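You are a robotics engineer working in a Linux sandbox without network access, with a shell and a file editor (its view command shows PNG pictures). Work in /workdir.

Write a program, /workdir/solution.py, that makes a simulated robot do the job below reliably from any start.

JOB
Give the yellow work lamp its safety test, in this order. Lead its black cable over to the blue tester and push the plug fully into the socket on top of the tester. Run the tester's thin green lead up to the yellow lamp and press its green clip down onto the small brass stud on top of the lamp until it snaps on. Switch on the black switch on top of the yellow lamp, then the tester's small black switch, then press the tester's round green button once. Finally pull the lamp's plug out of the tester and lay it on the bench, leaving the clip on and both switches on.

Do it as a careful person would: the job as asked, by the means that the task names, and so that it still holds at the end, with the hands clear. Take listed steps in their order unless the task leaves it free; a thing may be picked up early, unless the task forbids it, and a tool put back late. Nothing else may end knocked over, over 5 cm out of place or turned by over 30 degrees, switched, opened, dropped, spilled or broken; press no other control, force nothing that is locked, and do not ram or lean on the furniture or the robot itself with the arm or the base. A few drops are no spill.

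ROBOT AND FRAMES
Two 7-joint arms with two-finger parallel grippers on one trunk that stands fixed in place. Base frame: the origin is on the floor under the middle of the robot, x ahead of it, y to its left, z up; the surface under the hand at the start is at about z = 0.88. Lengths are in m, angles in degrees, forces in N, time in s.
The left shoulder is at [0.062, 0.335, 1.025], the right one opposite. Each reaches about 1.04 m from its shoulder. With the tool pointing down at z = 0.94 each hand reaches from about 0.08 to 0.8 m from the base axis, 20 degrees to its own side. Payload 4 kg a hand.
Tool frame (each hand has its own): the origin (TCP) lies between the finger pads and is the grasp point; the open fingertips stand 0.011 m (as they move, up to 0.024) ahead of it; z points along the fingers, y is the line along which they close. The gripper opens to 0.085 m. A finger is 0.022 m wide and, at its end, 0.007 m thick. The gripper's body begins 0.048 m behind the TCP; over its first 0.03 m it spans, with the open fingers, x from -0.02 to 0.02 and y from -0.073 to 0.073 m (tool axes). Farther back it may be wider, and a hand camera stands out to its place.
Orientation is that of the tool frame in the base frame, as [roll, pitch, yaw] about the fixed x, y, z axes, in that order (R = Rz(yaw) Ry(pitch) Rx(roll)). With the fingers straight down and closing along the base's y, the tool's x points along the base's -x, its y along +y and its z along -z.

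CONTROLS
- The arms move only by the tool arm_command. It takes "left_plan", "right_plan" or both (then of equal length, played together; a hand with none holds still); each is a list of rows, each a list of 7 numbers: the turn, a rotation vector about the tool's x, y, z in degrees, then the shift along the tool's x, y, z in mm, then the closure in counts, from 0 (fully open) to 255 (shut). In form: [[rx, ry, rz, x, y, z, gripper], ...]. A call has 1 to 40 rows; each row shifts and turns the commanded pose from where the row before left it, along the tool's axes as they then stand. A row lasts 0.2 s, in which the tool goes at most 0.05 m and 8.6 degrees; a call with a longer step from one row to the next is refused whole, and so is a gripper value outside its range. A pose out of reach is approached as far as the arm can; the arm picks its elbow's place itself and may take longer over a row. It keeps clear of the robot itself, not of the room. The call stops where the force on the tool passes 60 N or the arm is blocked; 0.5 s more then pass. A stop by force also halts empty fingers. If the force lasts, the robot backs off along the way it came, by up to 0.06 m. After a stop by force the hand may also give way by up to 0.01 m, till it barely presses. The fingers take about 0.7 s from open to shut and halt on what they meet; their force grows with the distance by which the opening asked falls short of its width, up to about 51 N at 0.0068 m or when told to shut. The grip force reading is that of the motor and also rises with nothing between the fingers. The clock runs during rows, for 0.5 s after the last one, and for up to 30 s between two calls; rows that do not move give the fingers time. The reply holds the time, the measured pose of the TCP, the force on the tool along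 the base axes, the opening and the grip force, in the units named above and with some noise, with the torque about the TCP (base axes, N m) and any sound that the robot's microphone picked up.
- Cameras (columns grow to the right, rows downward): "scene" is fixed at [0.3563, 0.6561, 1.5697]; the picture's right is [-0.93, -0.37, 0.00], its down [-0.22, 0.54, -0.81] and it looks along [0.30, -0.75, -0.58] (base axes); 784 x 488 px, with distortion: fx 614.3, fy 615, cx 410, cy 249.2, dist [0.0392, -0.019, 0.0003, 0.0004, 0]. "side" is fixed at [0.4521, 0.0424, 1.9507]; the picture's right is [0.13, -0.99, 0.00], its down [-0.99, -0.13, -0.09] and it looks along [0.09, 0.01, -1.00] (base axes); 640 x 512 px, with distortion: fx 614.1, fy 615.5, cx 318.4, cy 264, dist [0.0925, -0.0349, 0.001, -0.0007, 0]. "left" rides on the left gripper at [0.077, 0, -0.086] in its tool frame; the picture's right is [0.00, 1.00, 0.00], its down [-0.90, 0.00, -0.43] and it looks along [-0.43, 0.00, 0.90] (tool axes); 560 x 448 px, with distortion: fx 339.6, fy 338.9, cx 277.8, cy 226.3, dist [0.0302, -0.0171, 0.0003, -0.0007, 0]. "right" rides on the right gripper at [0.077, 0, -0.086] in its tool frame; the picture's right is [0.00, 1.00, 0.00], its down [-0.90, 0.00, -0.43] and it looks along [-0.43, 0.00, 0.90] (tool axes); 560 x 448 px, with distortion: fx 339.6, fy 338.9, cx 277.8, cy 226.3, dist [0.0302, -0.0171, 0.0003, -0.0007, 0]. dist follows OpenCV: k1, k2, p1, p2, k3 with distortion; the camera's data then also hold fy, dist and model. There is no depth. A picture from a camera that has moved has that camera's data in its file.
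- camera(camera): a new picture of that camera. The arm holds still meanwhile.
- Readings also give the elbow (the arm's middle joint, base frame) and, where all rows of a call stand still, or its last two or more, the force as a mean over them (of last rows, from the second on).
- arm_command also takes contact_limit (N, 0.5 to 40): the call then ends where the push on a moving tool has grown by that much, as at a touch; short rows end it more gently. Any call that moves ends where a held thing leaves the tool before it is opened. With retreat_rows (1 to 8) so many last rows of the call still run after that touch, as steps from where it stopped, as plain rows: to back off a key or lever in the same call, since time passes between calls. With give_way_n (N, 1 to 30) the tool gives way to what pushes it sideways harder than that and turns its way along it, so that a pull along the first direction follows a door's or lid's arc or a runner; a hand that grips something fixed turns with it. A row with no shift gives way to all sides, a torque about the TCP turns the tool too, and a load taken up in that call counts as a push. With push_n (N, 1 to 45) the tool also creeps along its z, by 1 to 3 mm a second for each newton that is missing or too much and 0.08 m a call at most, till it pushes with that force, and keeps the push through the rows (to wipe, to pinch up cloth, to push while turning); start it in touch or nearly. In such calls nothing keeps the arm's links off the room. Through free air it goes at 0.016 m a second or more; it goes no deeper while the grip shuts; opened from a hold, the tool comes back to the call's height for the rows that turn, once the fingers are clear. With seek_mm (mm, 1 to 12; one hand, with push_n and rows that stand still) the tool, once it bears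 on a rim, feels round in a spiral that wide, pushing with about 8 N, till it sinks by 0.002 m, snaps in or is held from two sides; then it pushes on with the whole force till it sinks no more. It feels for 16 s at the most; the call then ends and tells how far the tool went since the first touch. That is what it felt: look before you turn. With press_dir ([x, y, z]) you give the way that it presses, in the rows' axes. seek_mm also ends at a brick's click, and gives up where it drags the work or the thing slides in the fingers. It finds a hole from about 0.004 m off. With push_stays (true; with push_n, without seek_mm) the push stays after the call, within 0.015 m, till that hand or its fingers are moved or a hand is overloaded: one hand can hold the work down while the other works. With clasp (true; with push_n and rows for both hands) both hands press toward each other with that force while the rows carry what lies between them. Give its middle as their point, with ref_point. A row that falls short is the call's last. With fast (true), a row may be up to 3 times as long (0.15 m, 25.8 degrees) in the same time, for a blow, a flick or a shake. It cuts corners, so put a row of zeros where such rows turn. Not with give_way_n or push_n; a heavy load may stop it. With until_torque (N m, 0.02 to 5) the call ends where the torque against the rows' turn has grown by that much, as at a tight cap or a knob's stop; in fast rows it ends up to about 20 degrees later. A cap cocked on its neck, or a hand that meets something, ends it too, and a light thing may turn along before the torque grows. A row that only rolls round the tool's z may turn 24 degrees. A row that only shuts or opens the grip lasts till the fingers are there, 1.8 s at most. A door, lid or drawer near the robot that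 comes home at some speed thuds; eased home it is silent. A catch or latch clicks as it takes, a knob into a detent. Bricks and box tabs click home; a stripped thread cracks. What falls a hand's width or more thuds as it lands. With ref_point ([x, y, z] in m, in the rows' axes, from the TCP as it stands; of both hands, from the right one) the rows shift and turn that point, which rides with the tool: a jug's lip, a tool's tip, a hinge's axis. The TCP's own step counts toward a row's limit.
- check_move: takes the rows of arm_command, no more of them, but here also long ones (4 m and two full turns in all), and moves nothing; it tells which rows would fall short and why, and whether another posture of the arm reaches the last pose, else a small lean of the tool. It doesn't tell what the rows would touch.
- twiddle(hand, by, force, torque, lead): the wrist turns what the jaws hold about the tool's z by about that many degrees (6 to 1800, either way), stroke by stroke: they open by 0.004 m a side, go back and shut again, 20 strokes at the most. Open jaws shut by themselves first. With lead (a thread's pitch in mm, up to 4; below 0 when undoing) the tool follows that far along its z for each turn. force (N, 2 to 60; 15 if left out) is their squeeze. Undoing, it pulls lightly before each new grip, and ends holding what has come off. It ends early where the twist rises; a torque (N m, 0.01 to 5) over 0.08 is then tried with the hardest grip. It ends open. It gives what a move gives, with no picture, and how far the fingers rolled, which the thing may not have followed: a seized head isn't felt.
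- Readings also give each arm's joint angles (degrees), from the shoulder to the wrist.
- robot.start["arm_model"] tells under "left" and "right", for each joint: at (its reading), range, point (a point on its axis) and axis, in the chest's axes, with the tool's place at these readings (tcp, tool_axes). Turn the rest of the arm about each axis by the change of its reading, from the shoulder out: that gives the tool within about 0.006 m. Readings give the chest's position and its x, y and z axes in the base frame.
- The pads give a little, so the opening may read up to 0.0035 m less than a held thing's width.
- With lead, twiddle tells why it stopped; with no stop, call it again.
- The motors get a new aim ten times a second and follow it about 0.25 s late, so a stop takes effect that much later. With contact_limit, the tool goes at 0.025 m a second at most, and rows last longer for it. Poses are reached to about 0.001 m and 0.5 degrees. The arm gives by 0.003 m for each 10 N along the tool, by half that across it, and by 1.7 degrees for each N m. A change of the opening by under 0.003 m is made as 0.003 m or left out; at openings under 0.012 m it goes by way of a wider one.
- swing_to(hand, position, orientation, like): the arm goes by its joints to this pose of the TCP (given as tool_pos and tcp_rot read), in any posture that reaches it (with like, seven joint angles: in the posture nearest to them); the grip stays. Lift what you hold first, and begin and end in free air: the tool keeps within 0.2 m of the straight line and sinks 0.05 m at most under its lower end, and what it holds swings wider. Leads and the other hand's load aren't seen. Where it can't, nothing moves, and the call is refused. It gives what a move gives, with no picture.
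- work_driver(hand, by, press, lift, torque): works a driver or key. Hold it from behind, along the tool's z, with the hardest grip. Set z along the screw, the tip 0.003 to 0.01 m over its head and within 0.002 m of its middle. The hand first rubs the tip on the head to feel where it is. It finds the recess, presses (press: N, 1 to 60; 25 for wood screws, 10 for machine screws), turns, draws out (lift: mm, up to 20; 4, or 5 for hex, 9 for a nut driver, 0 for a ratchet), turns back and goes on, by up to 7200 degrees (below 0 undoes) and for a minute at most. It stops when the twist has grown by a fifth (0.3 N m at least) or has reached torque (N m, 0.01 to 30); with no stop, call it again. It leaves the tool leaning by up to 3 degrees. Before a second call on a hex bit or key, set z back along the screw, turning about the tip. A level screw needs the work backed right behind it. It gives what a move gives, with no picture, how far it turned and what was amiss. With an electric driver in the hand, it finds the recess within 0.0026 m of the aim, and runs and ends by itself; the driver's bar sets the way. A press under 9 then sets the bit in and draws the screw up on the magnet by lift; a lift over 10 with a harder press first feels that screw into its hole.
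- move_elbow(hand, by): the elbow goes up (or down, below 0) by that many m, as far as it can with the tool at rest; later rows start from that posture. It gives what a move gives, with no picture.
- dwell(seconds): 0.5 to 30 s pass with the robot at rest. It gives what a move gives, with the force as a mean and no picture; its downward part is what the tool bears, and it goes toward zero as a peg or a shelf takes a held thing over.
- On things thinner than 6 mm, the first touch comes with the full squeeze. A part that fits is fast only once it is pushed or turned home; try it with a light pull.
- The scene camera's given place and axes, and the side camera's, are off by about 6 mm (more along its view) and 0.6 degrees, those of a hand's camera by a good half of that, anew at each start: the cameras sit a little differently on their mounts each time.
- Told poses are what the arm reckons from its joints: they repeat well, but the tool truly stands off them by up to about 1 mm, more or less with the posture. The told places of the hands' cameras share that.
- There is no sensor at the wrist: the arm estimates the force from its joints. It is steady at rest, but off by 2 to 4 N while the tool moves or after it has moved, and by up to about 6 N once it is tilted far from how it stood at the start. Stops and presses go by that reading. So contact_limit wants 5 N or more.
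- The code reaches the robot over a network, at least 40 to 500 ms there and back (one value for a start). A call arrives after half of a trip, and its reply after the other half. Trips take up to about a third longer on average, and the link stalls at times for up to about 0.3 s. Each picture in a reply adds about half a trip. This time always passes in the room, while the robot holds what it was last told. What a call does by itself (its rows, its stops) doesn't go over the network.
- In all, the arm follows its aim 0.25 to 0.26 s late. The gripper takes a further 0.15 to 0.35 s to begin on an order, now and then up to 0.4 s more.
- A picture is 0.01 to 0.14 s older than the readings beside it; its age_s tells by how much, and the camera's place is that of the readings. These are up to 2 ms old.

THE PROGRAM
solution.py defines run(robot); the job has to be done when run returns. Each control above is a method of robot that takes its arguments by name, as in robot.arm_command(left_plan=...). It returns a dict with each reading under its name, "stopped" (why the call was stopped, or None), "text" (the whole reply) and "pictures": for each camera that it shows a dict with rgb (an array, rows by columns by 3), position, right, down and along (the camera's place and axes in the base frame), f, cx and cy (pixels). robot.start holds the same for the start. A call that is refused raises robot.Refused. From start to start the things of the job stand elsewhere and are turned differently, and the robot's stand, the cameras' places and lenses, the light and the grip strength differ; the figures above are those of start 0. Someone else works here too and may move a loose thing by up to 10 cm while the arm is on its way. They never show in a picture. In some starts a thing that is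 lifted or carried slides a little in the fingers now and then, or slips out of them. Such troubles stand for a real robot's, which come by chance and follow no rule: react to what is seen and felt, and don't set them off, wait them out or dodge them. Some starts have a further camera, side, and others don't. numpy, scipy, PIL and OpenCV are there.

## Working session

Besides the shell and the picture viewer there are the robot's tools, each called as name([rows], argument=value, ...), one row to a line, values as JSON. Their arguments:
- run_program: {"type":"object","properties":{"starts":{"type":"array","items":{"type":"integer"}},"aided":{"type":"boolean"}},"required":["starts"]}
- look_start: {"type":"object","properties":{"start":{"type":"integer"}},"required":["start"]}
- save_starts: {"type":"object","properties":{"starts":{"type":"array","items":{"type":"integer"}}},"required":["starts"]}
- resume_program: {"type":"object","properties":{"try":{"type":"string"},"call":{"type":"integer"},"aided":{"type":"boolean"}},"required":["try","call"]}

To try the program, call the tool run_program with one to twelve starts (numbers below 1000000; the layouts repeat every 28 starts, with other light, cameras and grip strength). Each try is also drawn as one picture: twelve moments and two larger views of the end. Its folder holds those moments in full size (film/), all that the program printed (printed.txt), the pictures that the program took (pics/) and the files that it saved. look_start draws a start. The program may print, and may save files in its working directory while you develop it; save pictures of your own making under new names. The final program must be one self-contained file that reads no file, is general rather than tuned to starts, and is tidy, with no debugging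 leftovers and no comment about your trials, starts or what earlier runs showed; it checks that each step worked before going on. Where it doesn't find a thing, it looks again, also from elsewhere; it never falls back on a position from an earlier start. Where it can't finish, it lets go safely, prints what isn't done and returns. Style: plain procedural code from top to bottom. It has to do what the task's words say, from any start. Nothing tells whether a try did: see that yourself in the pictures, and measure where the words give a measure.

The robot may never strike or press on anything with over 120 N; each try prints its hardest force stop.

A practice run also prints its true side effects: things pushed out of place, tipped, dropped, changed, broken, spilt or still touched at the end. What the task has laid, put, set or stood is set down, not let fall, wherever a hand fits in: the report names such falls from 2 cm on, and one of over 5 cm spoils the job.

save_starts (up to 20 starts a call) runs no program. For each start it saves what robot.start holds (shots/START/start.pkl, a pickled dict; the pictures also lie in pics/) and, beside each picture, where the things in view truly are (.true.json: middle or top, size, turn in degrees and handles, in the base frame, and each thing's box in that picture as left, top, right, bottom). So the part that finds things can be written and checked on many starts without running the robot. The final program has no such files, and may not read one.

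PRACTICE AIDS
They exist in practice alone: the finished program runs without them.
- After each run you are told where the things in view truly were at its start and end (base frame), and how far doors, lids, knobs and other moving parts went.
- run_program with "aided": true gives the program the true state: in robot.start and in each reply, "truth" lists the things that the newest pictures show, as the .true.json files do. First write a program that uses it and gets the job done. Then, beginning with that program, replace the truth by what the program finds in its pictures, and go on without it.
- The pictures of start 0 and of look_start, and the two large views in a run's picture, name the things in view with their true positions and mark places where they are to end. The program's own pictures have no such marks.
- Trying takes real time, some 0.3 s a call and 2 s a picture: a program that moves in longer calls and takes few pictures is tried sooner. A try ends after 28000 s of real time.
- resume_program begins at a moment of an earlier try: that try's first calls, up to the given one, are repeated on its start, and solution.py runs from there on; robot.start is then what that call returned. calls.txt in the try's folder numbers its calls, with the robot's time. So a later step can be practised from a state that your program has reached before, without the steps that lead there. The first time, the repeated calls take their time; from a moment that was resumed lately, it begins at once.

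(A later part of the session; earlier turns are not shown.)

```bash
cd /workdir; sed -n 1,700p solution.py
```

```text
"""Safety test of the yellow work lamp, for a robot with two arms.

All lengths are in metres, angles in degrees and forces in newtons. Poses are 4 x 4 matrices in the base frame.
"""
import itertools
import math

import cv2
import numpy as np
from scipy.optimize import least_squares
from scipy.spatial.distance import cdist
from scipy.spatial.transform import Rotation

HANDS = ("left", "right")
UP = np.array([0.0, 0.0, 1.0])
BENCH_Z = 0.88
OPEN = 0.085
WRIST_TO_TCP = 0.3095
CAMERA_PLACE = np.array([0.077, 0.0, -0.086])
CAMERA_SIGHT = np.array([-0.34, 0.0, 0.94])

# The tester's frame lies on the bench under its socket; the tester is bolted to the bench.
BENCH_TOP = ((-0.25, -0.45, -0.1), (0.335, 0.7, 0.4))
FIXTURES = {
    "tester": ((-0.082, -0.062, 0.0), (0.082, 0.202, 0.061)),
    "plate": ((-0.1, -0.08, 0.0), (0.1, 0.222, 0.008)),
    "socket": ((-0.043, -0.043, 0.0), (0.043, 0.043, 0.097)),
    "tester switch": ((-0.05, 0.15, 0.0), (-0.01, 0.17, 0.082)),
    "button": ((-0.043, 0.092, 0.0), (-0.017, 0.118, 0.07)),
    "wall": ((0.335, -2.0, 0.0), (0.6, 1.0, 1.0)),
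    "shelf": ((0.104, -2.0, 0.537), (0.6, 0.72, 0.8)),
    "free outlet": ((0.295, 0.247, 0.112), (0.4, 0.343, 0.208)),
    "tester's outlet": ((0.265, -0.025, 0.09), (0.4, 0.075, 0.208)),
    "lamp's outlet": ((0.265, 0.515, 0.09), (0.4, 0.615, 0.208)),
    "heat gun": ((-0.125, -0.48, 0.0), (0.2, -0.345, 0.37)),
    "heat gun's lead": ((0.15, -0.42, 0.0), (0.4, -0.165, 0.26)),
}

# A lamp's frame lies on the bench under its middle; x points to the stud, y to its back.
LAMP_PARTS = {
    "head": ((-0.061, -0.026, 0.0), (0.061, 0.026, 0.17)),
    "yoke": ((-0.08, -0.016, 0.0), (0.08, 0.016, 0.135)),
    "foot": ((-0.07, -0.052, 0.0), (0.07, 0.052, 0.014)),
    "switch": ((-0.008, -0.016, 0.17), (0.008, 0.016, 0.193)),
}

# What each switch sits on.
CASES = {"lamp": "lamp head", "tester": "tester"}

# The plug's frame lies in the middle of its body; the pins point along -z and the cable leaves along -y.
PLUG_HALF = np.array([0.0177, 0.0197, 0.0134])
PIN_TIPS = np.array([[-0.0095, 0, -0.031], [0.0095, 0, -0.031]])

# Places in the frames of the tester and of the lamp.
SOCKET = np.array([0.0, 0.0, 0.097])
PLUG_HOME = np.array([0.0, 0.0, 0.109])
BUTTON = np.array([-0.03, 0.105, 0.068])
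DISPLAY = np.array([0.04, 0.125, 0.062])
TESTER_PIVOT = np.array([-0.03, 0.16, 0.061])
LEAD_START = np.array([-0.05, 0.21, 0.03])
LAMP_PIVOT = np.array([0.0, 0.0, 0.171])
STUD = np.array([0.04, 0.0, 0.172])
CLIP_HOME = np.array([0.04, 0.0, 0.191])

# Poses of the left hand for a look over the whole bench (position, heading, tilt); the right hand mirrors them.
SURVEY = (((0.45, 0.23, 1.19), 80, 15), ((0.45, 0.2, 1.21), 0, 10),
          ((0.5, 0.19, 1.25), -30, 35), ((0.45, 0.25, 1.27), -10, 52))

known = {}


# ---------------------------------------------------------------- geometry

def unit(vector):
    vector = np.asarray(vector, float)
    return vector / np.maximum(np.linalg.norm(vector, axis=-1, keepdims=True), 1e-12)


def wrapped(degrees):
    return (degrees + 180.0) % 360.0 - 180.0


def bearing(vector):
    """Compass angle of a vector's horizontal part, in degrees."""
    return np.degrees(np.arctan2(vector[..., 1], vector[..., 0]))


def level(degrees):
    """The horizontal unit vector with this bearing."""
    return np.array([math.cos(math.radians(degrees)), math.sin(math.radians(degrees)), 0.0])


def angle_between(first, second):
    return np.degrees(np.arccos(np.clip(np.sum(unit(first) * unit(second), axis=-1), -1, 1)))


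def turn(axis, degrees):
    return Rotation.from_rotvec(unit(axis) * math.radians(degrees)).as_matrix()


def frame(rotation=np.eye(3), position=(0, 0, 0)):
    pose = np.eye(4)
    pose[:3, :3] = rotation
    pose[:3, 3] = position
    return pose


def small_move(six):
    """The pose made of a shift (m) and a rotation vector (rad)."""
    return frame(Rotation.from_rotvec(six[3:]).as_matrix(), six[:3])


def shifted(pose, by):
    return frame(position=by) @ pose


def backed(pose, distance):
    """A tool pose drawn back along its fingers."""
    return pose @ frame(position=(0, 0, -distance))


def placed(pose, points):
    return np.asarray(points, float) @ pose[:3, :3].T + pose[:3, 3]


def inverse(pose):
    return frame(pose[:3, :3].T, -pose[:3, :3].T @ pose[:3, 3])


def turn_between(first, second):
    trace = np.sum(first[..., :3, :3] * second[..., :3, :3], axis=(-2, -1))
    return np.degrees(np.arccos(np.clip((trace - 1) / 2, -1, 1)))


def distance_between(first, second):
    return np.linalg.norm(first[..., :3, 3] - second[..., :3, 3], axis=-1)


def tool_pose(position, heading, tilt, roll=0.0):
    """Fingers leaning by tilt toward heading; with no roll the camera is on the upper side."""
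    down = np.diag([1.0, -1.0, -1.0])
    return frame(turn(UP, heading) @ turn([0, 1, 0], -tilt) @ down @ turn(UP, roll), position)


def between(first, second, shares):
    """Poses on the straight way from first to second; both may be stacks of poses."""
    first, second = np.broadcast_arrays(first, second)
    spin = Rotation.from_matrix(np.swapaxes(first[..., :3, :3], -1, -2) @ second[..., :3, :3]).as_rotvec()
    poses = []
    for share in shares:
        pose = first + share * (second - first)
        pose[..., :3, :3] = first[..., :3, :3] @ Rotation.from_rotvec(spin * share).as_matrix()
        poses.append(pose)
    return poses


def box(pose, low, high):
    """An obstacle: a box between two corners given in the axes of pose."""
    low, high = np.array(low, float), np.array(high, float)
    return inverse(pose @ frame(position=(low + high) / 2)), (high - low) / 2


def box_distance(obstacle, points):
    to_box, half = obstacle
    beyond = np.abs(placed(to_box, points)) - half
    return np.linalg.norm(np.maximum(beyond, 0), axis=-1) + np.minimum(beyond.max(axis=-1), 0)


# ---------------------------------------------------------------- model of the arms

def arm_chain(hand, angles):
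    """Tool poses, joint points and joint axes for a stack of joint angles."""
    model = known["model"][hand]
    count = len(angles)
    rotation, origin = np.tile(np.eye(3), (count, 1, 1)), np.tile(known["chest"], (count, 1))
    points, axes = np.empty((count, 7, 3)), np.empty((count, 7, 3))
    for joint in range(7):
        point, axis = np.array(model["point"][joint]), unit(model["axis"][joint])
        points[:, joint], axes[:, joint] = rotation @ point + origin, rotation @ axis
        angle = np.radians(angles[:, joint] - model["at"][joint])[:, None, None]
        skew = np.cross(np.eye(3), axis)
        rotation = rotation @ (np.eye(3) + np.sin(angle) * skew + (1 - np.cos(angle)) * (skew @ skew))
        origin = points[:, joint] - rotation @ point
    tool = np.tile(np.eye(4), (count, 1, 1))
    tool[:, :3, :3] = rotation @ unit(model["tool_axes"]).T
    tool[:, :3, 3] = rotation @ model["tcp"] + origin
    return tool, points, axes


def jacobian(tool, points, axes):
    return np.concatenate([np.cross(axes, tool[:, None, :3, 3] - points), axes], axis=2).transpose(0, 2, 1)


def pose_error(tool, goal):
    spin = goal[:, :3, :3] @ tool[:, :3, :3].transpose(0, 2, 1)
    return np.hstack([goal[:, :3, 3] - tool[:, :3, 3], Rotation.from_matrix(spin).as_rotvec()])


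def step_joints(hand, angles, goal, rounds):
    """Joint angles nearer to the goal poses by the least joint motion, as the arm chooses them."""
    for _ in range(rounds):
        tool, points, axes = arm_chain(hand, angles)
        slope = jacobian(tool, points, axes)
        pull = np.linalg.solve(slope @ slope.transpose(0, 2, 1) + 1e-4 * np.eye(6), pose_error(tool, goal)[..., None])
        change = np.degrees(slope.transpose(0, 2, 1) @ pull)[..., 0]
        angles = angles + change / np.maximum(1, np.abs(change).max(axis=1, keepdims=True) / 25)
    return angles


def elbow_up(hand, goal):
    """Joint angles for a stack of tool poses, with the elbow above the line from shoulder to wrist."""
    _, points, _ = arm_chain(hand, np.zeros((1, 7)))
    upper, fore = np.linalg.norm(points[0, 3] - points[0, 1]), np.linalg.norm(points[0, 5] - points[0, 3])
    line = goal[:, :3, 3] - WRIST_TO_TCP * goal[:, :3, 2] - points[0, 1]
    span = np.clip(np.linalg.norm(line, axis=1), 0.2, upper + fore - 0.004)
    angles = np.zeros((len(goal), 7))
    angles[:, 0] = -bearing(line) if hand == "left" else bearing(line)
    angles[:, 1] = angle_between(line, UP) - np.degrees(np.arccos((upper**2 + span**2 - fore**2) / (2 * upper * span)))
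    angles[:, 3] = 180 - np.degrees(np.arccos((upper**2 + fore**2 - span**2) / (2 * upper * fore)))
    angles[:, 5] = 45.0
    for _ in range(12):
        tool, points, axes = arm_chain(hand, angles)
        wrist = axes[:, 4:].transpose(0, 2, 1)
        normal = wrist.transpose(0, 2, 1) @ wrist + 0.02 * np.eye(3)
        change = np.degrees(np.linalg.solve(normal, wrist.transpose(0, 2, 1) @ pose_error(tool, goal)[:, 3:, None]))
        angles[:, 4:] += np.clip(change[..., 0], -35, 35)
    return step_joints(hand, angles, goal, 5)


def elbow_aside(points):
    """How far the elbow stands off the upright plane through shoulder and wrist."""
    return np.abs(np.sum((points[:, 3] - points[:, 1]) * unit(np.cross(points[:, 5] - points[:, 1], UP)), axis=1))


def tip_reach(width):
    """How far the fingertips stand ahead of the TCP at this opening."""
    return 0.024 - 0.013 * (width / OPEN) ** 2.3


def hand_balls(width):
    """Balls (x, y, z, radius) in the tool frame that cover the hand at this opening."""
    tip, half = tip_reach(width), width / 2
    finger = [(x, half + 0.004, tip - back, 0.004) for x in (-0.007, 0.007) for back in (0.004, 0.016, 0.03)]
    finger += [(0, half + 0.013, tip - 0.036, 0.014), (0, 0.5 * half + 0.028, tip - 0.058, 0.02),
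               (0, 0.25 * half + 0.042, -0.07, 0.021), (0.06, 0.027, -0.172, 0.034), (-0.048, 0.01, -0.1, 0.021)]
    body = [(0, 0, -0.075, 0.032), (0, 0, -0.11, 0.042), (0.083, 0, -0.098, 0.025), (-0.048, 0, -0.125, 0.027)]
    body += [(0, 0, z, 0.048) for z in (-0.15, -0.19, -0.23, -0.27)]
    return np.array(finger + [(x, -y, z, radius) for x, y, z, radius in finger] + body)


def arm_balls(tool, points, width, load=None):
    """Centres and radii of balls that cover hand, load and arm, for stacks of postures."""
    balls = hand_balls(width) if load is None else np.vstack([hand_balls(width), load])
    centres = [balls[:, :3] @ tool[:, :3, :3].transpose(0, 2, 1) + tool[:, None, :3, 3]]
    radii = [balls[:, 3]]
    upper_arm, forearm = (0.055, 0.05, 0.05, 0.05, 0.055, 0.07), (0.06, 0.047, 0.045, 0.05, 0.06)
    for first, last, sizes in ((1, 3, upper_arm), (3, 5, forearm)):
        share = np.linspace(0, 1, len(sizes) + 1)[1:, None]
        centres.append(points[:, None, first] * (1 - share) + points[:, None, last] * share)
        radii.append(sizes)
    return np.concatenate(centres, axis=1), np.concatenate(radii)


# ---------------------------------------------------------------- what the arms must keep off

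def named_boxes():
    """Boxes round the furniture and round the things found so far, with some room to spare."""
    boxes = {"bench": box(frame(), (0.24, -2, 0.7), (1.2, 0.7, BENCH_Z)),
             "trunk": box(frame(), (-0.2, -0.42, 0.7), (0.17, 0.42, 0.9))}
    if "tester" in known:
        for name, (low, high) in FIXTURES.items():
            boxes[name] = box(known["tester"], low, high)
    for name in ("lamp", "other lamp"):
        if name in known:
            spare = 0.0 if name == "lamp" else 0.012
            for part, (low, high) in LAMP_PARTS.items():
                boxes[f"{name} {part}"] = box(known[name], np.array(low) - spare, np.array(high) + spare)
    if "clip" in known:
        boxes["clip"] = box(known["clip"], (-0.01, -0.01, -0.017), (0.01, 0.01, 0.017))
    if "plug" in known:
        boxes["plug"] = box(known["plug"], -PLUG_HALF - 0.002, PLUG_HALF + 0.002)
    return boxes


def obstacles(leave_out=()):
    return [obstacle for name, obstacle in named_boxes().items() if name not in leave_out]


def boxes_of(*words):
    return [obstacle for name, obstacle in named_boxes().items() if name.endswith(words)]


def room_at(points, boxes):
    return np.min([box_distance(obstacle, points) for obstacle in boxes], axis=0)


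def clearance(hand, angles, width, load=None, leave_out=()):
    """Least room between the arm and anything else for a stack of postures; negative past a joint's limit."""
    tool, points, _ = arm_chain(hand, angles)
    centres, radii = arm_balls(tool, points, width, load)
    room = (room_at(centres, obstacles(leave_out)) - radii).min(axis=1)
    if "other arm" not in leave_out:
        other = other_hand(hand)
        other_tool, other_points, _ = arm_chain(other, joints(other)[None])
        other_centres, other_radii = arm_balls(other_tool, other_points, OPEN)
        big = other_radii > 0.012
        gaps = cdist(centres.reshape(-1, 3), other_centres[0, big]) - other_radii[big]
        room = np.minimum(room, (gaps.min(axis=1).reshape(len(angles), -1) - radii).min(axis=1) - 0.025)
    limits = np.array(known["model"][hand]["range"]) + [3, -3]
    limits[3, 0] = 16.0
    outside = ((angles < limits[:, 0]) | (angles > limits[:, 1])).any(axis=1)
    return np.where(outside, -1.0, room)


def awkwardness(hand, poses, width, load=None, leave_out=()):
    """A cost for each of these tool poses with the elbow up; infinite where it is blocked or out of reach."""
    cost = np.full(len(poses), np.inf)
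    wrist = poses[:, :3, 3] - WRIST_TO_TCP * poses[:, :3, 2]
    near = np.flatnonzero((np.linalg.norm(wrist - shoulder(hand), axis=1) < 0.725) & (poses[:, 2, 2] < 0.3))
    if len(near):
        angles = elbow_up(hand, poses[near])
        room = clearance(hand, angles, width, load, leave_out)
        fine = np.abs(pose_error(arm_chain(hand, angles)[0], poses[near])).max(axis=1) < 0.001
        fine &= (np.abs(angles[:, 5]) > 12) & (room > 0.001)
        strains = [1 - room / 0.025, 1.5 - angles[:, 3] / 35, angles[:, 3] / 15 - 7.3, np.abs(angles[:, 4]) / 50 - 0.7,
                   np.minimum(1.8 - angles[:, 5] / 22, 1.9), np.abs(angles[:, 6]) / 50 - 2]
        cost[near[fine]] = (np.maximum(strains, 0) ** 2).sum(axis=0)[fine]
    return cost


def effort(hand, poses):
    """A cost for the leverage that an upright push or pull at these tool poses has on shoulder and wrist."""
    reach = np.linalg.norm(poses[:, :2, 3] - shoulder(hand)[:2], axis=1)
    return (reach / 0.6) ** 4 + 4 * (1 - poses[:, 2, 2] ** 2) ** 2


def trace(hand, routes, width, load=None, leave_out=()):
    """Plays routes (lists of poses from the present one on) on the model; gives a cost each, infinite if blocked."""
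    routes = np.asarray(routes)
    angles = np.tile(joints(hand), (len(routes), 1))
    first = arm_chain(hand, angles[:1])[0][0]
    least = min(0.001, clearance(hand, angles[:1], width, load, leave_out)[0] - 0.001)
    cost, alive, behind = np.zeros(len(routes)), np.arange(len(routes)), np.tile(first, (len(routes), 1, 1))
< truncated lines 344-353 >
...ng = np.abs(moved - angles[alive]).max(axis=1)
            cramped = np.clip(1 - room / 0.04, 0, 1) ** 2 + np.clip(1 - moved[:, 3] / 30, 0, 1)
            cramped += np.clip(1 - np.abs(moved[:, 5]) / 25, 0, 1) + (elbow_aside(points) / 0.25) ** 2
            cost[alive] += length[alive] / steps * (1 + 6 * cramped) + 0.002 * swing
            angles[alive] = moved
            alive = alive[fine & (room > least) & (swing < 25)]
            if not len(alive):
                return np.full(len(routes), np.inf)
        behind = routes[:, leg]
    return np.where(np.isin(np.arange(len(routes)), alive), cost, np.inf)


def detours(hand, goal, count, spread):
    """Routes to goal over two poses on the way, scattered round the straight way and round the joints' way."""
    start, random = aim(hand), known["random"]
    shares = np.array([[1 / 3], [2 / 3]])
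    by_joints = arm_chain(hand, joints(hand) * (1 - shares) + elbow_up(hand, goal[None]) * shares)[0]
    ways = [np.array(between(start, goal, shares[:, 0])), by_joints]
    routes = [[*way, goal] for way in ways]
    for index in range(count):
        size = spread * random.uniform(0.15, 1)
        common = random.normal(0, 0.08, 3) + [-0.03, 0, 0.08]
        vias = []
        for via, end in zip(ways[index % 2], (start, goal)):
            near_end = via[:3, 3] + random.uniform(0, 1) * (end[:3, 3] - via[:3, 3])
            spin = Rotation.from_rotvec(size * random.normal(0, 0.25, 3)).as_matrix()
            vias.append(frame(spin @ via[:3, :3], near_end + size * (common + random.normal(0, 0.04, 3))))
        routes.append([*vias, goal])
    return np.array(routes)


# ---------------------------------------------------------------- moving the arms

def other_hand(hand):
    return HANDS[hand == "left"]


def shoulder(hand):
    return np.array(known["model"][hand]["point"][1]) + known["chest"]


def joints(hand):
    return np.array(known["reading"][f"{hand}_joint angles"], float)


def measured(hand):
    reading = known["reading"]
    rotation = Rotation.from_euler("xyz", reading[f"{hand}_tcp_rot"], degrees=True).as_matrix()
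    return frame(rotation, reading[f"{hand}_tool_pos"])


def aim(hand):
    """The pose that the hand was last told to take."""
    return known["aim"][hand]


def force(hand):
    return np.array(known["reading"][f"{hand}_wrist_force"], float)


def opening(hand):
    return known["reading"][f"{hand}_width"]


def call(control, **arguments):
    """Uses one of the robot's controls and keeps the readings and the sounds of its reply."""
    reply = getattr(known["robot"], control)(**arguments)
    known["sounds"] += [line for line in reply["text"].splitlines() if line.startswith("heard")]
    if control != "camera":
        known["reading"] = reply
    return reply


def listen():
    known["sounds"] = []


def heard(sound):
    """Whether there was such a sound since listening began."""
    return any(sound in line for line in known["sounds"])


def plan_of(hand, rows):
    return {f"{hand}_plan": [[float(value) for value in row] + [known["closure"][hand]] for row in rows]}


def send(hand, rows, **options):
    """Plays rows on one hand; tells whether they ran to their end."""
    for first in range(0, len(rows), 40):
        call("arm_command", **plan_of(hand, rows[first:first + 40]), **options)
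        if known["reading"]["stopped"] or "push_n" in options:
            known["aim"][hand] = measured(hand)
            return not known["reading"]["stopped"]
    return True


def rows_along(start, poses, pace):
    rows = []
    for goal in poses:
        shift = goal[:3, 3] - start[:3, 3]
        spin = Rotation.from_matrix(start[:3, :3].T @ goal[:3, :3]).as_rotvec(degrees=True)
        count = int(max(np.linalg.norm(shift) / pace, np.linalg.norm(spin) / min(8.0, 300 * pace))) + 1
        for pose in between(start, goal, np.arange(count) / count):
            rows.append(np.r_[spin / count, 1000 * pose[:3, :3].T @ shift / count])
        start = goal
    return rows


def move(hand, *poses, pace=0.035, **options):
    """Straight moves through these poses, at pace metres a row; tells whether nothing stopped them."""
    rows = rows_along(aim(hand), poses, pace)
    known["aim"][hand] = poses[-1]
    return send(hand, rows + [np.zeros(6)], **options)


def move_both(goals):
    """Straight moves of both hands at once, well above the bench."""
    rows = {hand: rows_along(aim(hand), [goals[hand]], 0.04) for hand in HANDS}
    count = max(map(len, rows.values())) + 1
    plans = [plan_of(hand, rows[hand] + [np.zeros(6)] * (count - len(rows[hand]))) for hand in HANDS]
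    call("arm_command", **plans[0], **plans[1])
    known["aim"] = {hand: measured(hand) if known["reading"]["stopped"] else goals[hand] for hand in HANDS}


def off_aim(hand, slack=0.0018):
    return distance_between(aim(hand), measured(hand)) > slack or turn_between(aim(hand), measured(hand)) > 1.5


def forget_strain(hand):
    """In free air: lets the arm catch up with its aim, or else makes the aim agree with the arm."""
    if off_aim(hand):
        send(hand, [np.zeros(6)] * 3)
    if off_aim(hand):
        known["aim"][hand] = measured(hand)


def settle_at(hand, goal, pace=0.015):
    """Moves to a pose in free air and takes out what the arm misses it by."""
    move(hand, goal, pace=pace)
    for _ in range(2):
        if distance_between(goal, measured(hand)) < 0.0009 and turn_between(goal, measured(hand)) < 0.9:
            break
        move(hand, between(aim(hand), aim(hand) @ inverse(measured(hand)) @ goal, [0.75])[0])


def want_fingers(hand, width):
    """Sets the opening that the next rows ask for."""
    known["closure"][hand] = int(np.clip(round(255 * (1 - width / OPEN)), 0, 255))


def set_fingers(hand, width):
    want_fingers(hand, width)
    send(hand, [np.zeros(6)])


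def press(hand, push, rows=7, **options):
    """Pushes straight down with this force."""
    down = -aim(hand)[2, :3]
    send(hand, [np.zeros(6)] * rows, push_n=push, press_dir=down.tolist(), **options)


def press_till_snap(hand, pushes):
    """Presses harder and harder till something snaps in, then eases off; tells whether it did."""
    for push in pushes:
        if not heard("snap"):
            press(hand, push)
    if not heard("snap") and force(hand)[2] > 38:
        send(hand, [np.r_[0, 0, 0, -aim(hand)[2, :3]]] * 5 + [np.zeros(6)] * 2)
    press(hand, 2, rows=5)
    return heard("snap")


def raise_elbow(hand):
    ideal = arm_chain(hand, elbow_up(hand, aim(hand)[None]))[1][0, 3]
    elbow = np.array(known["reading"][f"{hand}_elbow"])
    if np.linalg.norm(ideal - elbow) > 0.06 and ideal[2] - elbow[2] > 0.005:
        try:
            call("move_elbow", hand=hand, by=float(ideal[2] - elbow[2]))
        except known["robot"].Refused:
            return


def travel(hand, goal, load=None, leave_out=(), pace=0.04, extra_cost=None):
    """Takes the hand to a pose by a way that is clear of everything known; tells whether it got there."""
    forget_strain(hand)
    width = max(opening(hand), OPEN * (1 - known["closure"][hand] / 255))
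    for count, spread in ((40, 0.7), (200, 1.3), (400, 1.8)):
        routes = detours(hand, goal, count, spread)
        cost = trace(hand, routes, width, load, leave_out)
        if extra_cost:
            cost = cost + [extra_cost(route) for route in routes]
        if np.isfinite(cost.min()):
            if not move(hand, *routes[np.argmin(cost)], pace=pace):
                return False
            raise_elbow(hand)
            forget_strain(hand)
            if 0.001 < distance_between(goal, aim(hand)) < 0.03:
                move(hand, goal, pace=0.01)
            return distance_between(goal, measured(hand)) < 0.008
    return False


def mirrored(hand, position, heading, tilt):
    """A pose of the left hand, or its mirror image for the right one."""
    side = 1 if hand == "left" else -1
    return tool_pose(np.array(position) * [1, side, 1], side * heading, tilt)


def rest_pose(hand):
    return mirrored(hand, (0.42, 0.36, 1.27), 0, 35)


def swing(hand, goal, angles):
    """Takes the hand to a pose by its joints, in the posture nearest to these angles, if the arm can."""
    orientation = Rotation.from_matrix(goal[:3, :3]).as_euler("xyz", degrees=True).tolist()
    try:
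        call("swing_to", hand=hand, position=goal[:3, 3].tolist(), orientation=orientation, like=angles.tolist())
    except known["robot"].Refused:
        return
    known["aim"][hand] = measured(hand) if known["reading"]["stopped"] else goal


def swing_to_rest(hand):
    """Swings a hand that is well above the bench to its rest, in the posture with the elbow up."""
    swing(hand, rest_pose(hand), elbow_up(hand, rest_pose(hand)[None])[0])
    forget_strain(hand)


def swing_elbow_in(hand):
    """Swings the elbow inward with the tool at rest; that shares an upward pull out among the shoulder's joints."""
    goal, angles = aim(hand), joints(hand)[None]
    upright = elbow_up(hand, goal[None])[0]
    for _ in range(6):
        for _ in range(4):
            free = np.linalg.svd(jacobian(*arm_chain(hand, angles))[0])[2][-1]
            angles = step_joints(hand, angles + 6 * np.sign(free[0]) * free, goal[None], 2)
        if joints(hand)[0] - upright[0] > 41 or clearance(hand, angles, opening(hand))[0] < 0.005:
            break
        swing(hand, goal, angles[0])
    forget_strain(hand)


def park(hand):
    """Takes an empty hand back to its rest."""
    goal = rest_pose(hand)
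    if (distance_between(aim(hand), goal) > 0.01 or turn_between(aim(hand), goal) > 3) and not travel(hand, goal):
        return False
    if np.abs(joints(hand) - elbow_up(hand, goal[None])[0]).max() > 20:
        swing_to_rest(hand)
    return True


# ---------------------------------------------------------------- cameras

def take_picture(camera):
    """A new view: the picture, the camera's corrected pose and, for a hand camera, the hand's state."""
    picture = call("camera", camera=camera)["pictures"][camera]
    view = {"camera": camera, "fy": picture["f"], "dist": np.zeros(5), **picture}
    view["told"] = frame(unit([view["right"], view["down"], view["along"]]).T, view["position"])
    view["pose"] = view["told"] @ known["mount error"].get(camera, np.eye(4))
    view["screens"] = [screen for hand in HANDS for screen in hand_boxes(hand, camera)]
    if camera in HANDS:
        view["tool"] = measured(camera)
    if camera not in known["gain"]:
        balance(view)
    return view


def project(view, points):
    local = (np.asarray(points, float) - view["pose"][:3, 3]) @ view["pose"][:3, :3]
    depth = np.maximum(local[..., 2], 1e-3)
    x, y = np.clip(local[..., 0] / depth, -1.5, 1.5), np.clip(local[..., 1] / depth, -1.5, 1.5)
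    k1, k2, p1, p2, k3 = view["dist"]
    square = x * x + y * y
    scale = 1 + square * (k1 + square * (k2 + square * k3))
    across = x * scale + 2 * p1 * x * y + p2 * (square + 2 * x * x)
    down = y * scale + p1 * (square + 2 * y * y) + 2 * p2 * x * y
    return np.stack([view["f"] * across + view["cx"], view["fy"] * down + view["cy"]], axis=-1)


def camera_rays(view, pixels):
    """Directions of these pixels in the camera's own axes."""
    lens = np.array([[view["f"], 0, view["cx"]], [0, view["fy"], view["cy"]], [0, 0, 1]])
    flat = cv2.undistortPoints(np.asarray(pixels, float).reshape(-1, 1, 2), lens, np.array(view["dist"], float))
    return unit(np.c_[flat[:, 0], np.ones(len(flat))])


def on_plane(pose, rays, height):
    """Where rays from a camera pose meet a level plane."""
    rays = rays @ pose[:3, :3].T
    return pose[:3, 3] + rays * ((height - pose[2, 3]) / rays[:, 2])[:, None]


def sample(image, pixels):
    """Image values at a grid or list of pixel positions; zero outside the picture."""
    grid = np.asarray(pixels, np.float32).reshape(len(pixels), -1, 2)
    return cv2.remap(np.asarray(image, np.float32), grid[..., 0], grid[..., 1], cv2.INTER_LINEAR)


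def viewing_pose(target, distance, heading, tilt, roll=0.0):
    """The tool pose from which the hand camera has target in clear view, just beyond the fingertips."""
    pose = tool_pose(target, heading, tilt, roll)
    return shifted(pose, -pose[:3, :3] @ (CAMERA_PLACE + distance * CAMERA_SIGHT))


def calibrate(hand, views):
    """Finds how the hand camera sits on its mount, from the grain of the bench as seen from several poses."""
    finder = cv2.SIFT_create(1500, contrastThreshold=0.008)
    features = []
    for view in views:
        spots, looks = finder.detectAndCompute(cv2.cvtColor(view["rgb"], cv2.COLOR_RGB2GRAY), None)
        features.append((camera_rays(view, [spot.pt for spot in spots]), looks))
    pairs = []
    for first, second in itertools.combinations(range(len(views)), 2):
        matches = cv2.BFMatcher(crossCheck=True).match(features[first][1], features[second][1])
        rays = features[first][0][[m.queryIdx for m in matches]], features[second][0][[m.trainIdx for m in matches]]
        gap = on_plane(views[first]["told"], rays[0], BENCH_Z) - on_plane(views[second]["told"], rays[1], BENCH_Z)
        close = np.linalg.norm(gap, axis=1) < 0.02
        pairs.append((views[first]["told"], rays[0][close], views[second]["told"], rays[1][close]))

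    def misfit(guess):
        error, height = small_move(guess[:6]), BENCH_Z + guess[6]
        gaps = [(on_plane(one @ error, rays, height) - on_plane(two @ error, others, height))[:, :2].ravel()
                for one, rays, two, others in pairs]
        return np.concatenate(gaps + [guess * [0.1, 0.1, 0.1, 0.05, 0.05, 0.05, 0.2]])

    guess = np.zeros(7)
    for scale in (0.004, 0.0015, 0.0005):
        guess = least_squares(misfit, guess, loss="cauchy", f_scale=scale, x_scale=0.001).x
    known["mount error"][hand] = small_move(guess[:6])
    for view in views:
        view["pose"] = view["told"] @ known["mount error"][hand]


# ---------------------------------------------------------------- finding shapes in pictures

def tone(view, colour):
    """How much each pixel has this colour, with 0.5 as the borderline; the bench serves as the white balance."""
    if colour not in view:
        red, green, blue = np.moveaxis(view["rgb"] * known["gain"][view["camera"]], -1, 0)
        most, least = np.maximum.reduce([red, green, blue]), np.minimum.reduce([red, green, blue])
        excess = {"black": lambda: (128 - 2 * most + least - 2 * np.maximum(blue - red - 10, 0)) / 110,
                  "yellow": lambda: ((np.minimum(red, green) - blue) / (green + 20) - 0.41) / 0.35,
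                  "green": lambda: ((green - np.maximum(red, blue)) / (green + 20) - 0.13) / 0.42,
                  "blue": lambda: ((blue - red) / (blue + 20) - 0.25) / 0.45,
                  "red": lambda: ((red - np.maximum(green, blue)) / (red + 20) - 0.42) / 0.2}
        view[colour] = np.clip(0.5 + excess[colour](), -1.0, 1.1).astype(np.float32)
    return view[colour]
```

run_program(starts=[374,411,368,375,379,384,386,364,366,371,377,381])

```text
start 374: the program ran to its end; ended at 279 s after 147 calls; force stops 0; side effects: none; picture: runs/044_start374/film.png
truly, at the start (base frame, m): yellow task lamp plug middle [0.792, -0.186, 0.9], turned -58.0 degrees; test outlet on top of the appliance tester middle [0.6, -0.245, 0.958], turned 90.0 degrees; yellow task lamp middle [0.555, 0.208, 0.967], turned 13.0 degrees; yellow task lamp switch middle [0.556, 0.203, 1.06], turned to -0.0 degrees (shut 0.0, open 60.0); appliance tester power switch middle [0.565, -0.085, 0.95], turned to -0.0 degrees (shut 0.0, open 60.0); appliance tester test button middle [0.57, -0.14, 0.944], slid to -0.0 (shut 0.0, open 0.004); voltage pen switch middle [0.417, -0.383, 0.908], turned to -0.0 degrees (shut 0.0, open 60.0); voltage pen middle [0.407, -0.435, 0.891], turned 170.0 degrees; heat gun dial middle [0.505, -0.65, 1.095], turned to 0.0 degrees (shut 0.0, open 120.0); earth test lead middle [0.459, -0.084, 0.883]; white flex offcut middle [0.382, -0.025, 0.883]; electrician bench second drawer middle [0.526, -0.362, 0.762], slid to 0.0 (shut 0.0, open 0.34); red task lamp switch middle [0.645, 0.38, 1.06], turned to -0.0 degrees (shut 0.0, open 60.0); green earth clip middle [0.52, 0.07, 0.897], turned -90.0 degrees
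truly, at the end (base frame, m): yellow task lamp plug middle [0.797, -0.147, 0.9], turned -57.0 degrees; test outlet on top of the appliance tester middle [0.6, -0.245, 0.958], turned 90.0 degrees; yellow task lamp middle [0.555, 0.208, 0.967], turned 13.0 degrees; yellow task lamp switch middle [0.554, 0.213, 1.06], turned to 60.0 degrees (shut 0.0, open 60.0); appliance tester power switch middle [0.575, -0.085, 0.95], turned to 60.0 degrees (shut 0.0, open 60.0); appliance tester test button middle [0.57, -0.14, 0.944], slid to -0.0 (shut 0.0, open 0.004); green earth clip middle [0.594, 0.217, 1.071], turned -11.0 degrees; red task lamp switch middle [0.645, 0.38, 1.06], turned to -0.0 degrees (shut 0.0, open 60.0); heat gun dial middle [0.505, -0.65, 1.095], turned to 0.0 degrees (shut 0.0, open 120.0); voltage pen switch middle [0.417, -0.383, 0.908], turned to -0.0 degrees (shut 0.0, open 60.0); red task lamp middle [0.65, 0.38, 0.967], turned -90.0 degrees; voltage pen middle [0.407, -0.435, 0.891], turned 170.0 degrees; ceiling rose middle [0.76, 0.36, 1.467], turned -89.0 degrees; ceiling rose middle [0.76, 0.26, 1.467], turned -89.0 degrees; ceiling rose middle [0.76, 0.16, 1.467], turned -88.0 degrees
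truly, parts that move: yellow task lamp switch turns from 0 (shut) to 60 (open) degrees: -0 at the start, -0 to 60 on the way, 60 at the end; appliance tester power switch turns from 0 (shut) to 60 (open) degrees: -0 at the start, -0 to 60 on the way, 60 at the end; appliance tester test button slides from 0 (shut) to 4 (open) mm: -0 at the start, -0 to 2.7 on the way, -0 at the end; voltage pen switch turns from 0 (shut) to 60 (open) degrees: -0 at the start, -0 to -0 on the way, -0 at the end; heat gun dial turns from 0 (shut) to 120 (open) degrees: 0 at the start, 0 to 0 on the way, 0 at the end; electrician bench second drawer slides from 0 (shut) to 340 (open) mm: 0 at the start, 0 to 0 on the way, 0 at the end; red task lamp switch turns from 0 (shut) to 60 (open) degrees: -0 at the start, -0 to -0 on the way, -0 at the end; electrician bench first drawer slides from 0 (shut) to 340 (open) mm: 0 at the start, 0 to 0 on the way, 0 at the end
Done: find the tester and the lamp
Done: plug the lamp into the tester
Done: snap the clip onto the stud
Done: switch the lamp on
Done: switch the tester on
Done: press the test button
Done: unplug the lamp and lay the plug on the bench
Done: see that the clip and both switches are still on

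start 411: the program ran to its end; ended at 543 s after 243 calls; force stops 0; side effects: none; picture: runs/044_start411/film.png
truly, at the start (base frame, m): yellow task lamp plug middle [0.792, 0.241, 0.902], turned 73.0 degrees; test outlet on top of the appliance tester middle [0.55, -0.195, 0.958], turned 90.0 degrees; yellow task lamp middle [0.746, 0.103, 0.967], turned -162.0 degrees; yellow task lamp switch middle [0.744, 0.108, 1.06], turned to -0.0 degrees (shut 0.0, open 60.0); appliance tester power switch middle [0.515, -0.035, 0.95], turned to -0.0 degrees (shut 0.0, open 60.0); appliance tester test button middle [0.52, -0.09, 0.944], slid to -0.0 (shut 0.0, open 0.004); voltage pen switch middle [0.367, -0.333, 0.908], turned to -0.0 degrees (shut 0.0, open 60.0); voltage pen middle [0.357, -0.385, 0.891], turned 170.0 degrees; heat gun dial middle [0.455, -0.6, 1.095], turned to 0.0 degrees (shut 0.0, open 120.0); electrician bench second drawer middle [0.476, -0.312, 0.762], slid to 0.0 (shut 0.0, open 0.34); earth test lead middle [0.409, -0.034, 0.883]; heat gun lead middle [0.712, -0.528, 1.041]; green earth clip middle [0.47, 0.12, 0.897], turned -90.0 degrees; red task lamp switch middle [0.595, 0.43, 1.06], turned to -0.0 degrees (shut 0.0, open 60.0); ceiling rose middle [0.71, 0.21, 1.467], turned -88.0 degrees; white flex offcut middle [0.332, 0.025, 0.883]
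truly, at the end (base frame, m): yellow task lamp plug middle [0.673, -0.114, 0.902], turned 155.0 degrees; test outlet on top of the appliance tester middle [0.55, -0.195, 0.958], turned 90.0 degrees; yellow task lamp middle [0.743, 0.093, 0.967], turned -154.0 degrees; yellow task lamp switch middle [0.745, 0.089, 1.06], turned to 60.0 degrees (shut 0.0, open 60.0); appliance tester power switch middle [0.525, -0.035, 0.95], turned to 60.0 degrees (shut 0.0, open 60.0); appliance tester test button middle [0.52, -0.09, 0.944], slid to -0.0 (shut 0.0, open 0.004); red task lamp switch middle [0.595, 0.43, 1.06], turned to -0.0 degrees (shut 0.0, open 60.0); heat gun dial middle [0.455, -0.6, 1.095], turned to 0.0 degrees (shut 0.0, open 120.0); ceiling rose middle [0.71, 0.31, 1.467], turned -89.0 degrees; ceiling rose middle [0.71, 0.41, 1.467], turned -89.0 degrees; red task lamp middle [0.6, 0.43, 0.967], turned -90.0 degrees; cross screwdriver middle [0.703, -0.25, 1.465], turned -92.0 degrees; voltage pen switch middle [0.367, -0.333, 0.908], turned to -0.0 degrees (shut 0.0, open 60.0); ceiling rose middle [0.71, 0.21, 1.467], turned -88.0 degrees; voltage pen middle [0.357, -0.385, 0.891], turned 170.0 degrees; heat gun lead middle [0.712, -0.528, 1.041]
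truly, parts that move: yellow task lamp switch turns from 0 (shut) to 60 (open) degrees: -0 at the start, -0 to 60 on the way, 60 at the end; appliance tester power switch turns from 0 (shut) to 60 (open) degrees: -0 at the start, -0 to 60 on the way, 60 at the end; appliance tester test button slides from 0 (shut) to 4 (open) mm: -0 at the start, -0 to 3.3 on the way, -0 at the end; voltage pen switch turns from 0 (shut) to 60 (open) degrees: -0 at the start, -0 to -0 on the way, -0 at the end; heat gun dial turns from 0 (shut) to 120 (open) degrees: 0 at the start, 0 to 0 on the way, 0 at the end; electrician bench second drawer slides from 0 (shut) to 340 (open) mm: 0 at the start, 0 to 0 on the way, 0 at the end; red task lamp switch turns from 0 (shut) to 60 (open) degrees: -0 at the start, -0 to -0 on the way, -0 at the end; electrician bench first drawer slides from 0 (shut) to 340 (open) mm: 0 at the start, 0 to 0 on the way, 0 at the end
Done: find the tester and the lamp
Done: plug the lamp into the tester
Done: snap the clip onto the stud
Done: switch the lamp on
Done: switch the tester on
Done: press the test button
Done: unplug the lamp and lay the plug on the bench
Done: see that the clip and both switches are still on

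start 368: the program ran to its end; ended at 338 s after 174 calls; force stops 0; side effects: none; picture: runs/044_start368/film.png
truly, at the start (base frame, m): yellow task lamp plug middle [0.752, 0.047, 0.902], turned 173.0 degrees; test outlet on top of the appliance tester middle [0.55, -0.145, 0.958], turned 90.0 degrees; yellow task lamp middle [0.614, 0.165, 0.967], turned -173.0 degrees; yellow task lamp switch middle [0.613, 0.17, 1.06], turned to -0.0 degrees (shut 0.0, open 60.0); appliance tester power switch middle [0.515, 0.015, 0.95], turned to -0.0 degrees (shut 0.0, open 60.0); appliance tester test button middle [0.52, -0.04, 0.944], slid to -0.0 (shut 0.0, open 0.004); voltage pen switch middle [0.367, -0.283, 0.908], turned to -0.0 degrees (shut 0.0, open 60.0); voltage pen middle [0.357, -0.335, 0.891], turned 170.0 degrees; heat gun lead middle [0.712, -0.478, 1.041]; electrician bench second drawer middle [0.476, -0.262, 0.762], slid to 0.0 (shut 0.0, open 0.34); green earth clip middle [0.47, 0.17, 0.897], turned -90.0 degrees; white flex offcut middle [0.332, 0.075, 0.883]; earth test lead middle [0.409, 0.016, 0.883]; hank of earth sleeving middle [0.717, 0.125, 1.461], turned -90.0 degrees; red task lamp switch middle [0.595, 0.48, 1.06], turned to -0.0 degrees (shut 0.0, open 60.0)
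truly, at the end (base frame, m): yellow task lamp plug middle [0.745, 0.046, 0.908], turned -118.0 degrees; test outlet on top of the appliance tester middle [0.55, -0.145, 0.958], turned 90.0 degrees; yellow task lamp middle [0.615, 0.165, 0.967], turned -173.0 degrees; yellow task lamp switch middle [0.616, 0.16, 1.06], turned to 59.7 degrees (shut 0.0, open 60.0); appliance tester power switch middle [0.525, 0.015, 0.95], turned to 60.0 degrees (shut 0.0, open 60.0); appliance tester test button middle [0.52, -0.04, 0.944], slid to -0.0 (shut 0.0, open 0.004); heat gun dial middle [0.455, -0.55, 1.095], turned to 0.0 degrees (shut 0.0, open 120.0); red task lamp switch middle [0.595, 0.48, 1.06], turned to -0.0 degrees (shut 0.0, open 60.0); green earth clip middle [0.575, 0.159, 1.071], turned -29.0 degrees; red task lamp middle [0.6, 0.48, 0.967], turned -90.0 degrees; voltage pen switch middle [0.367, -0.283, 0.908], turned to -0.0 degrees (shut 0.0, open 60.0); cross screwdriver middle [0.703, -0.2, 1.465], turned -92.0 degrees; voltage pen middle [0.357, -0.335, 0.891], turned 170.0 degrees; heat gun lead middle [0.712, -0.478, 1.041]; hank of earth sleeving middle [0.717, 0.125, 1.461], turned -90.0 degrees; flat screwdriver middle [0.77, -0.2, 1.465], turned -92.0 degrees
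truly, parts that move: yellow task lamp switch turns from 0 (shut) to 60 (open) degrees: -0 at the start, -0 to 59.7 on the way, 59.7 at the end; appliance tester power switch turns from 0 (shut) to 60 (open) degrees: -0 at the start, -0 to 60 on the way, 60 at the end; appliance tester test button slides from 0 (shut) to 4 (open) mm: -0 at the start, -0 to 2.9 on the way, -0 at the end; voltage pen switch turns from 0 (shut) to 60 (open) degrees: -0 at the start, -0 to -0 on the way, -0 at the end; electrician bench second drawer slides from 0 (shut) to 340 (open) mm: 0 at the start, 0 to 0 on the way, 0 at the end; red task lamp switch turns from 0 (shut) to 60 (open) degrees: -0 at the start, -0 to -0 on the way, -0 at the end; electrician bench first drawer slides from 0 (shut) to 340 (open) mm: 0 at the start, 0 to 0 on the way, 0 at the end; heat gun dial turns from 0 (shut) to 120 (open) degrees: 0 at the start, 0 to 0 on the way, 0 at the end
Done: find the tester and the lamp
Done: plug the lamp into the tester
Done: snap the clip onto the stud
Done: switch the lamp on
Done: switch the tester on
Done: press the test button
Done: unplug the lamp and lay the plug on the bench
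Done: see that the clip and both switches are still on

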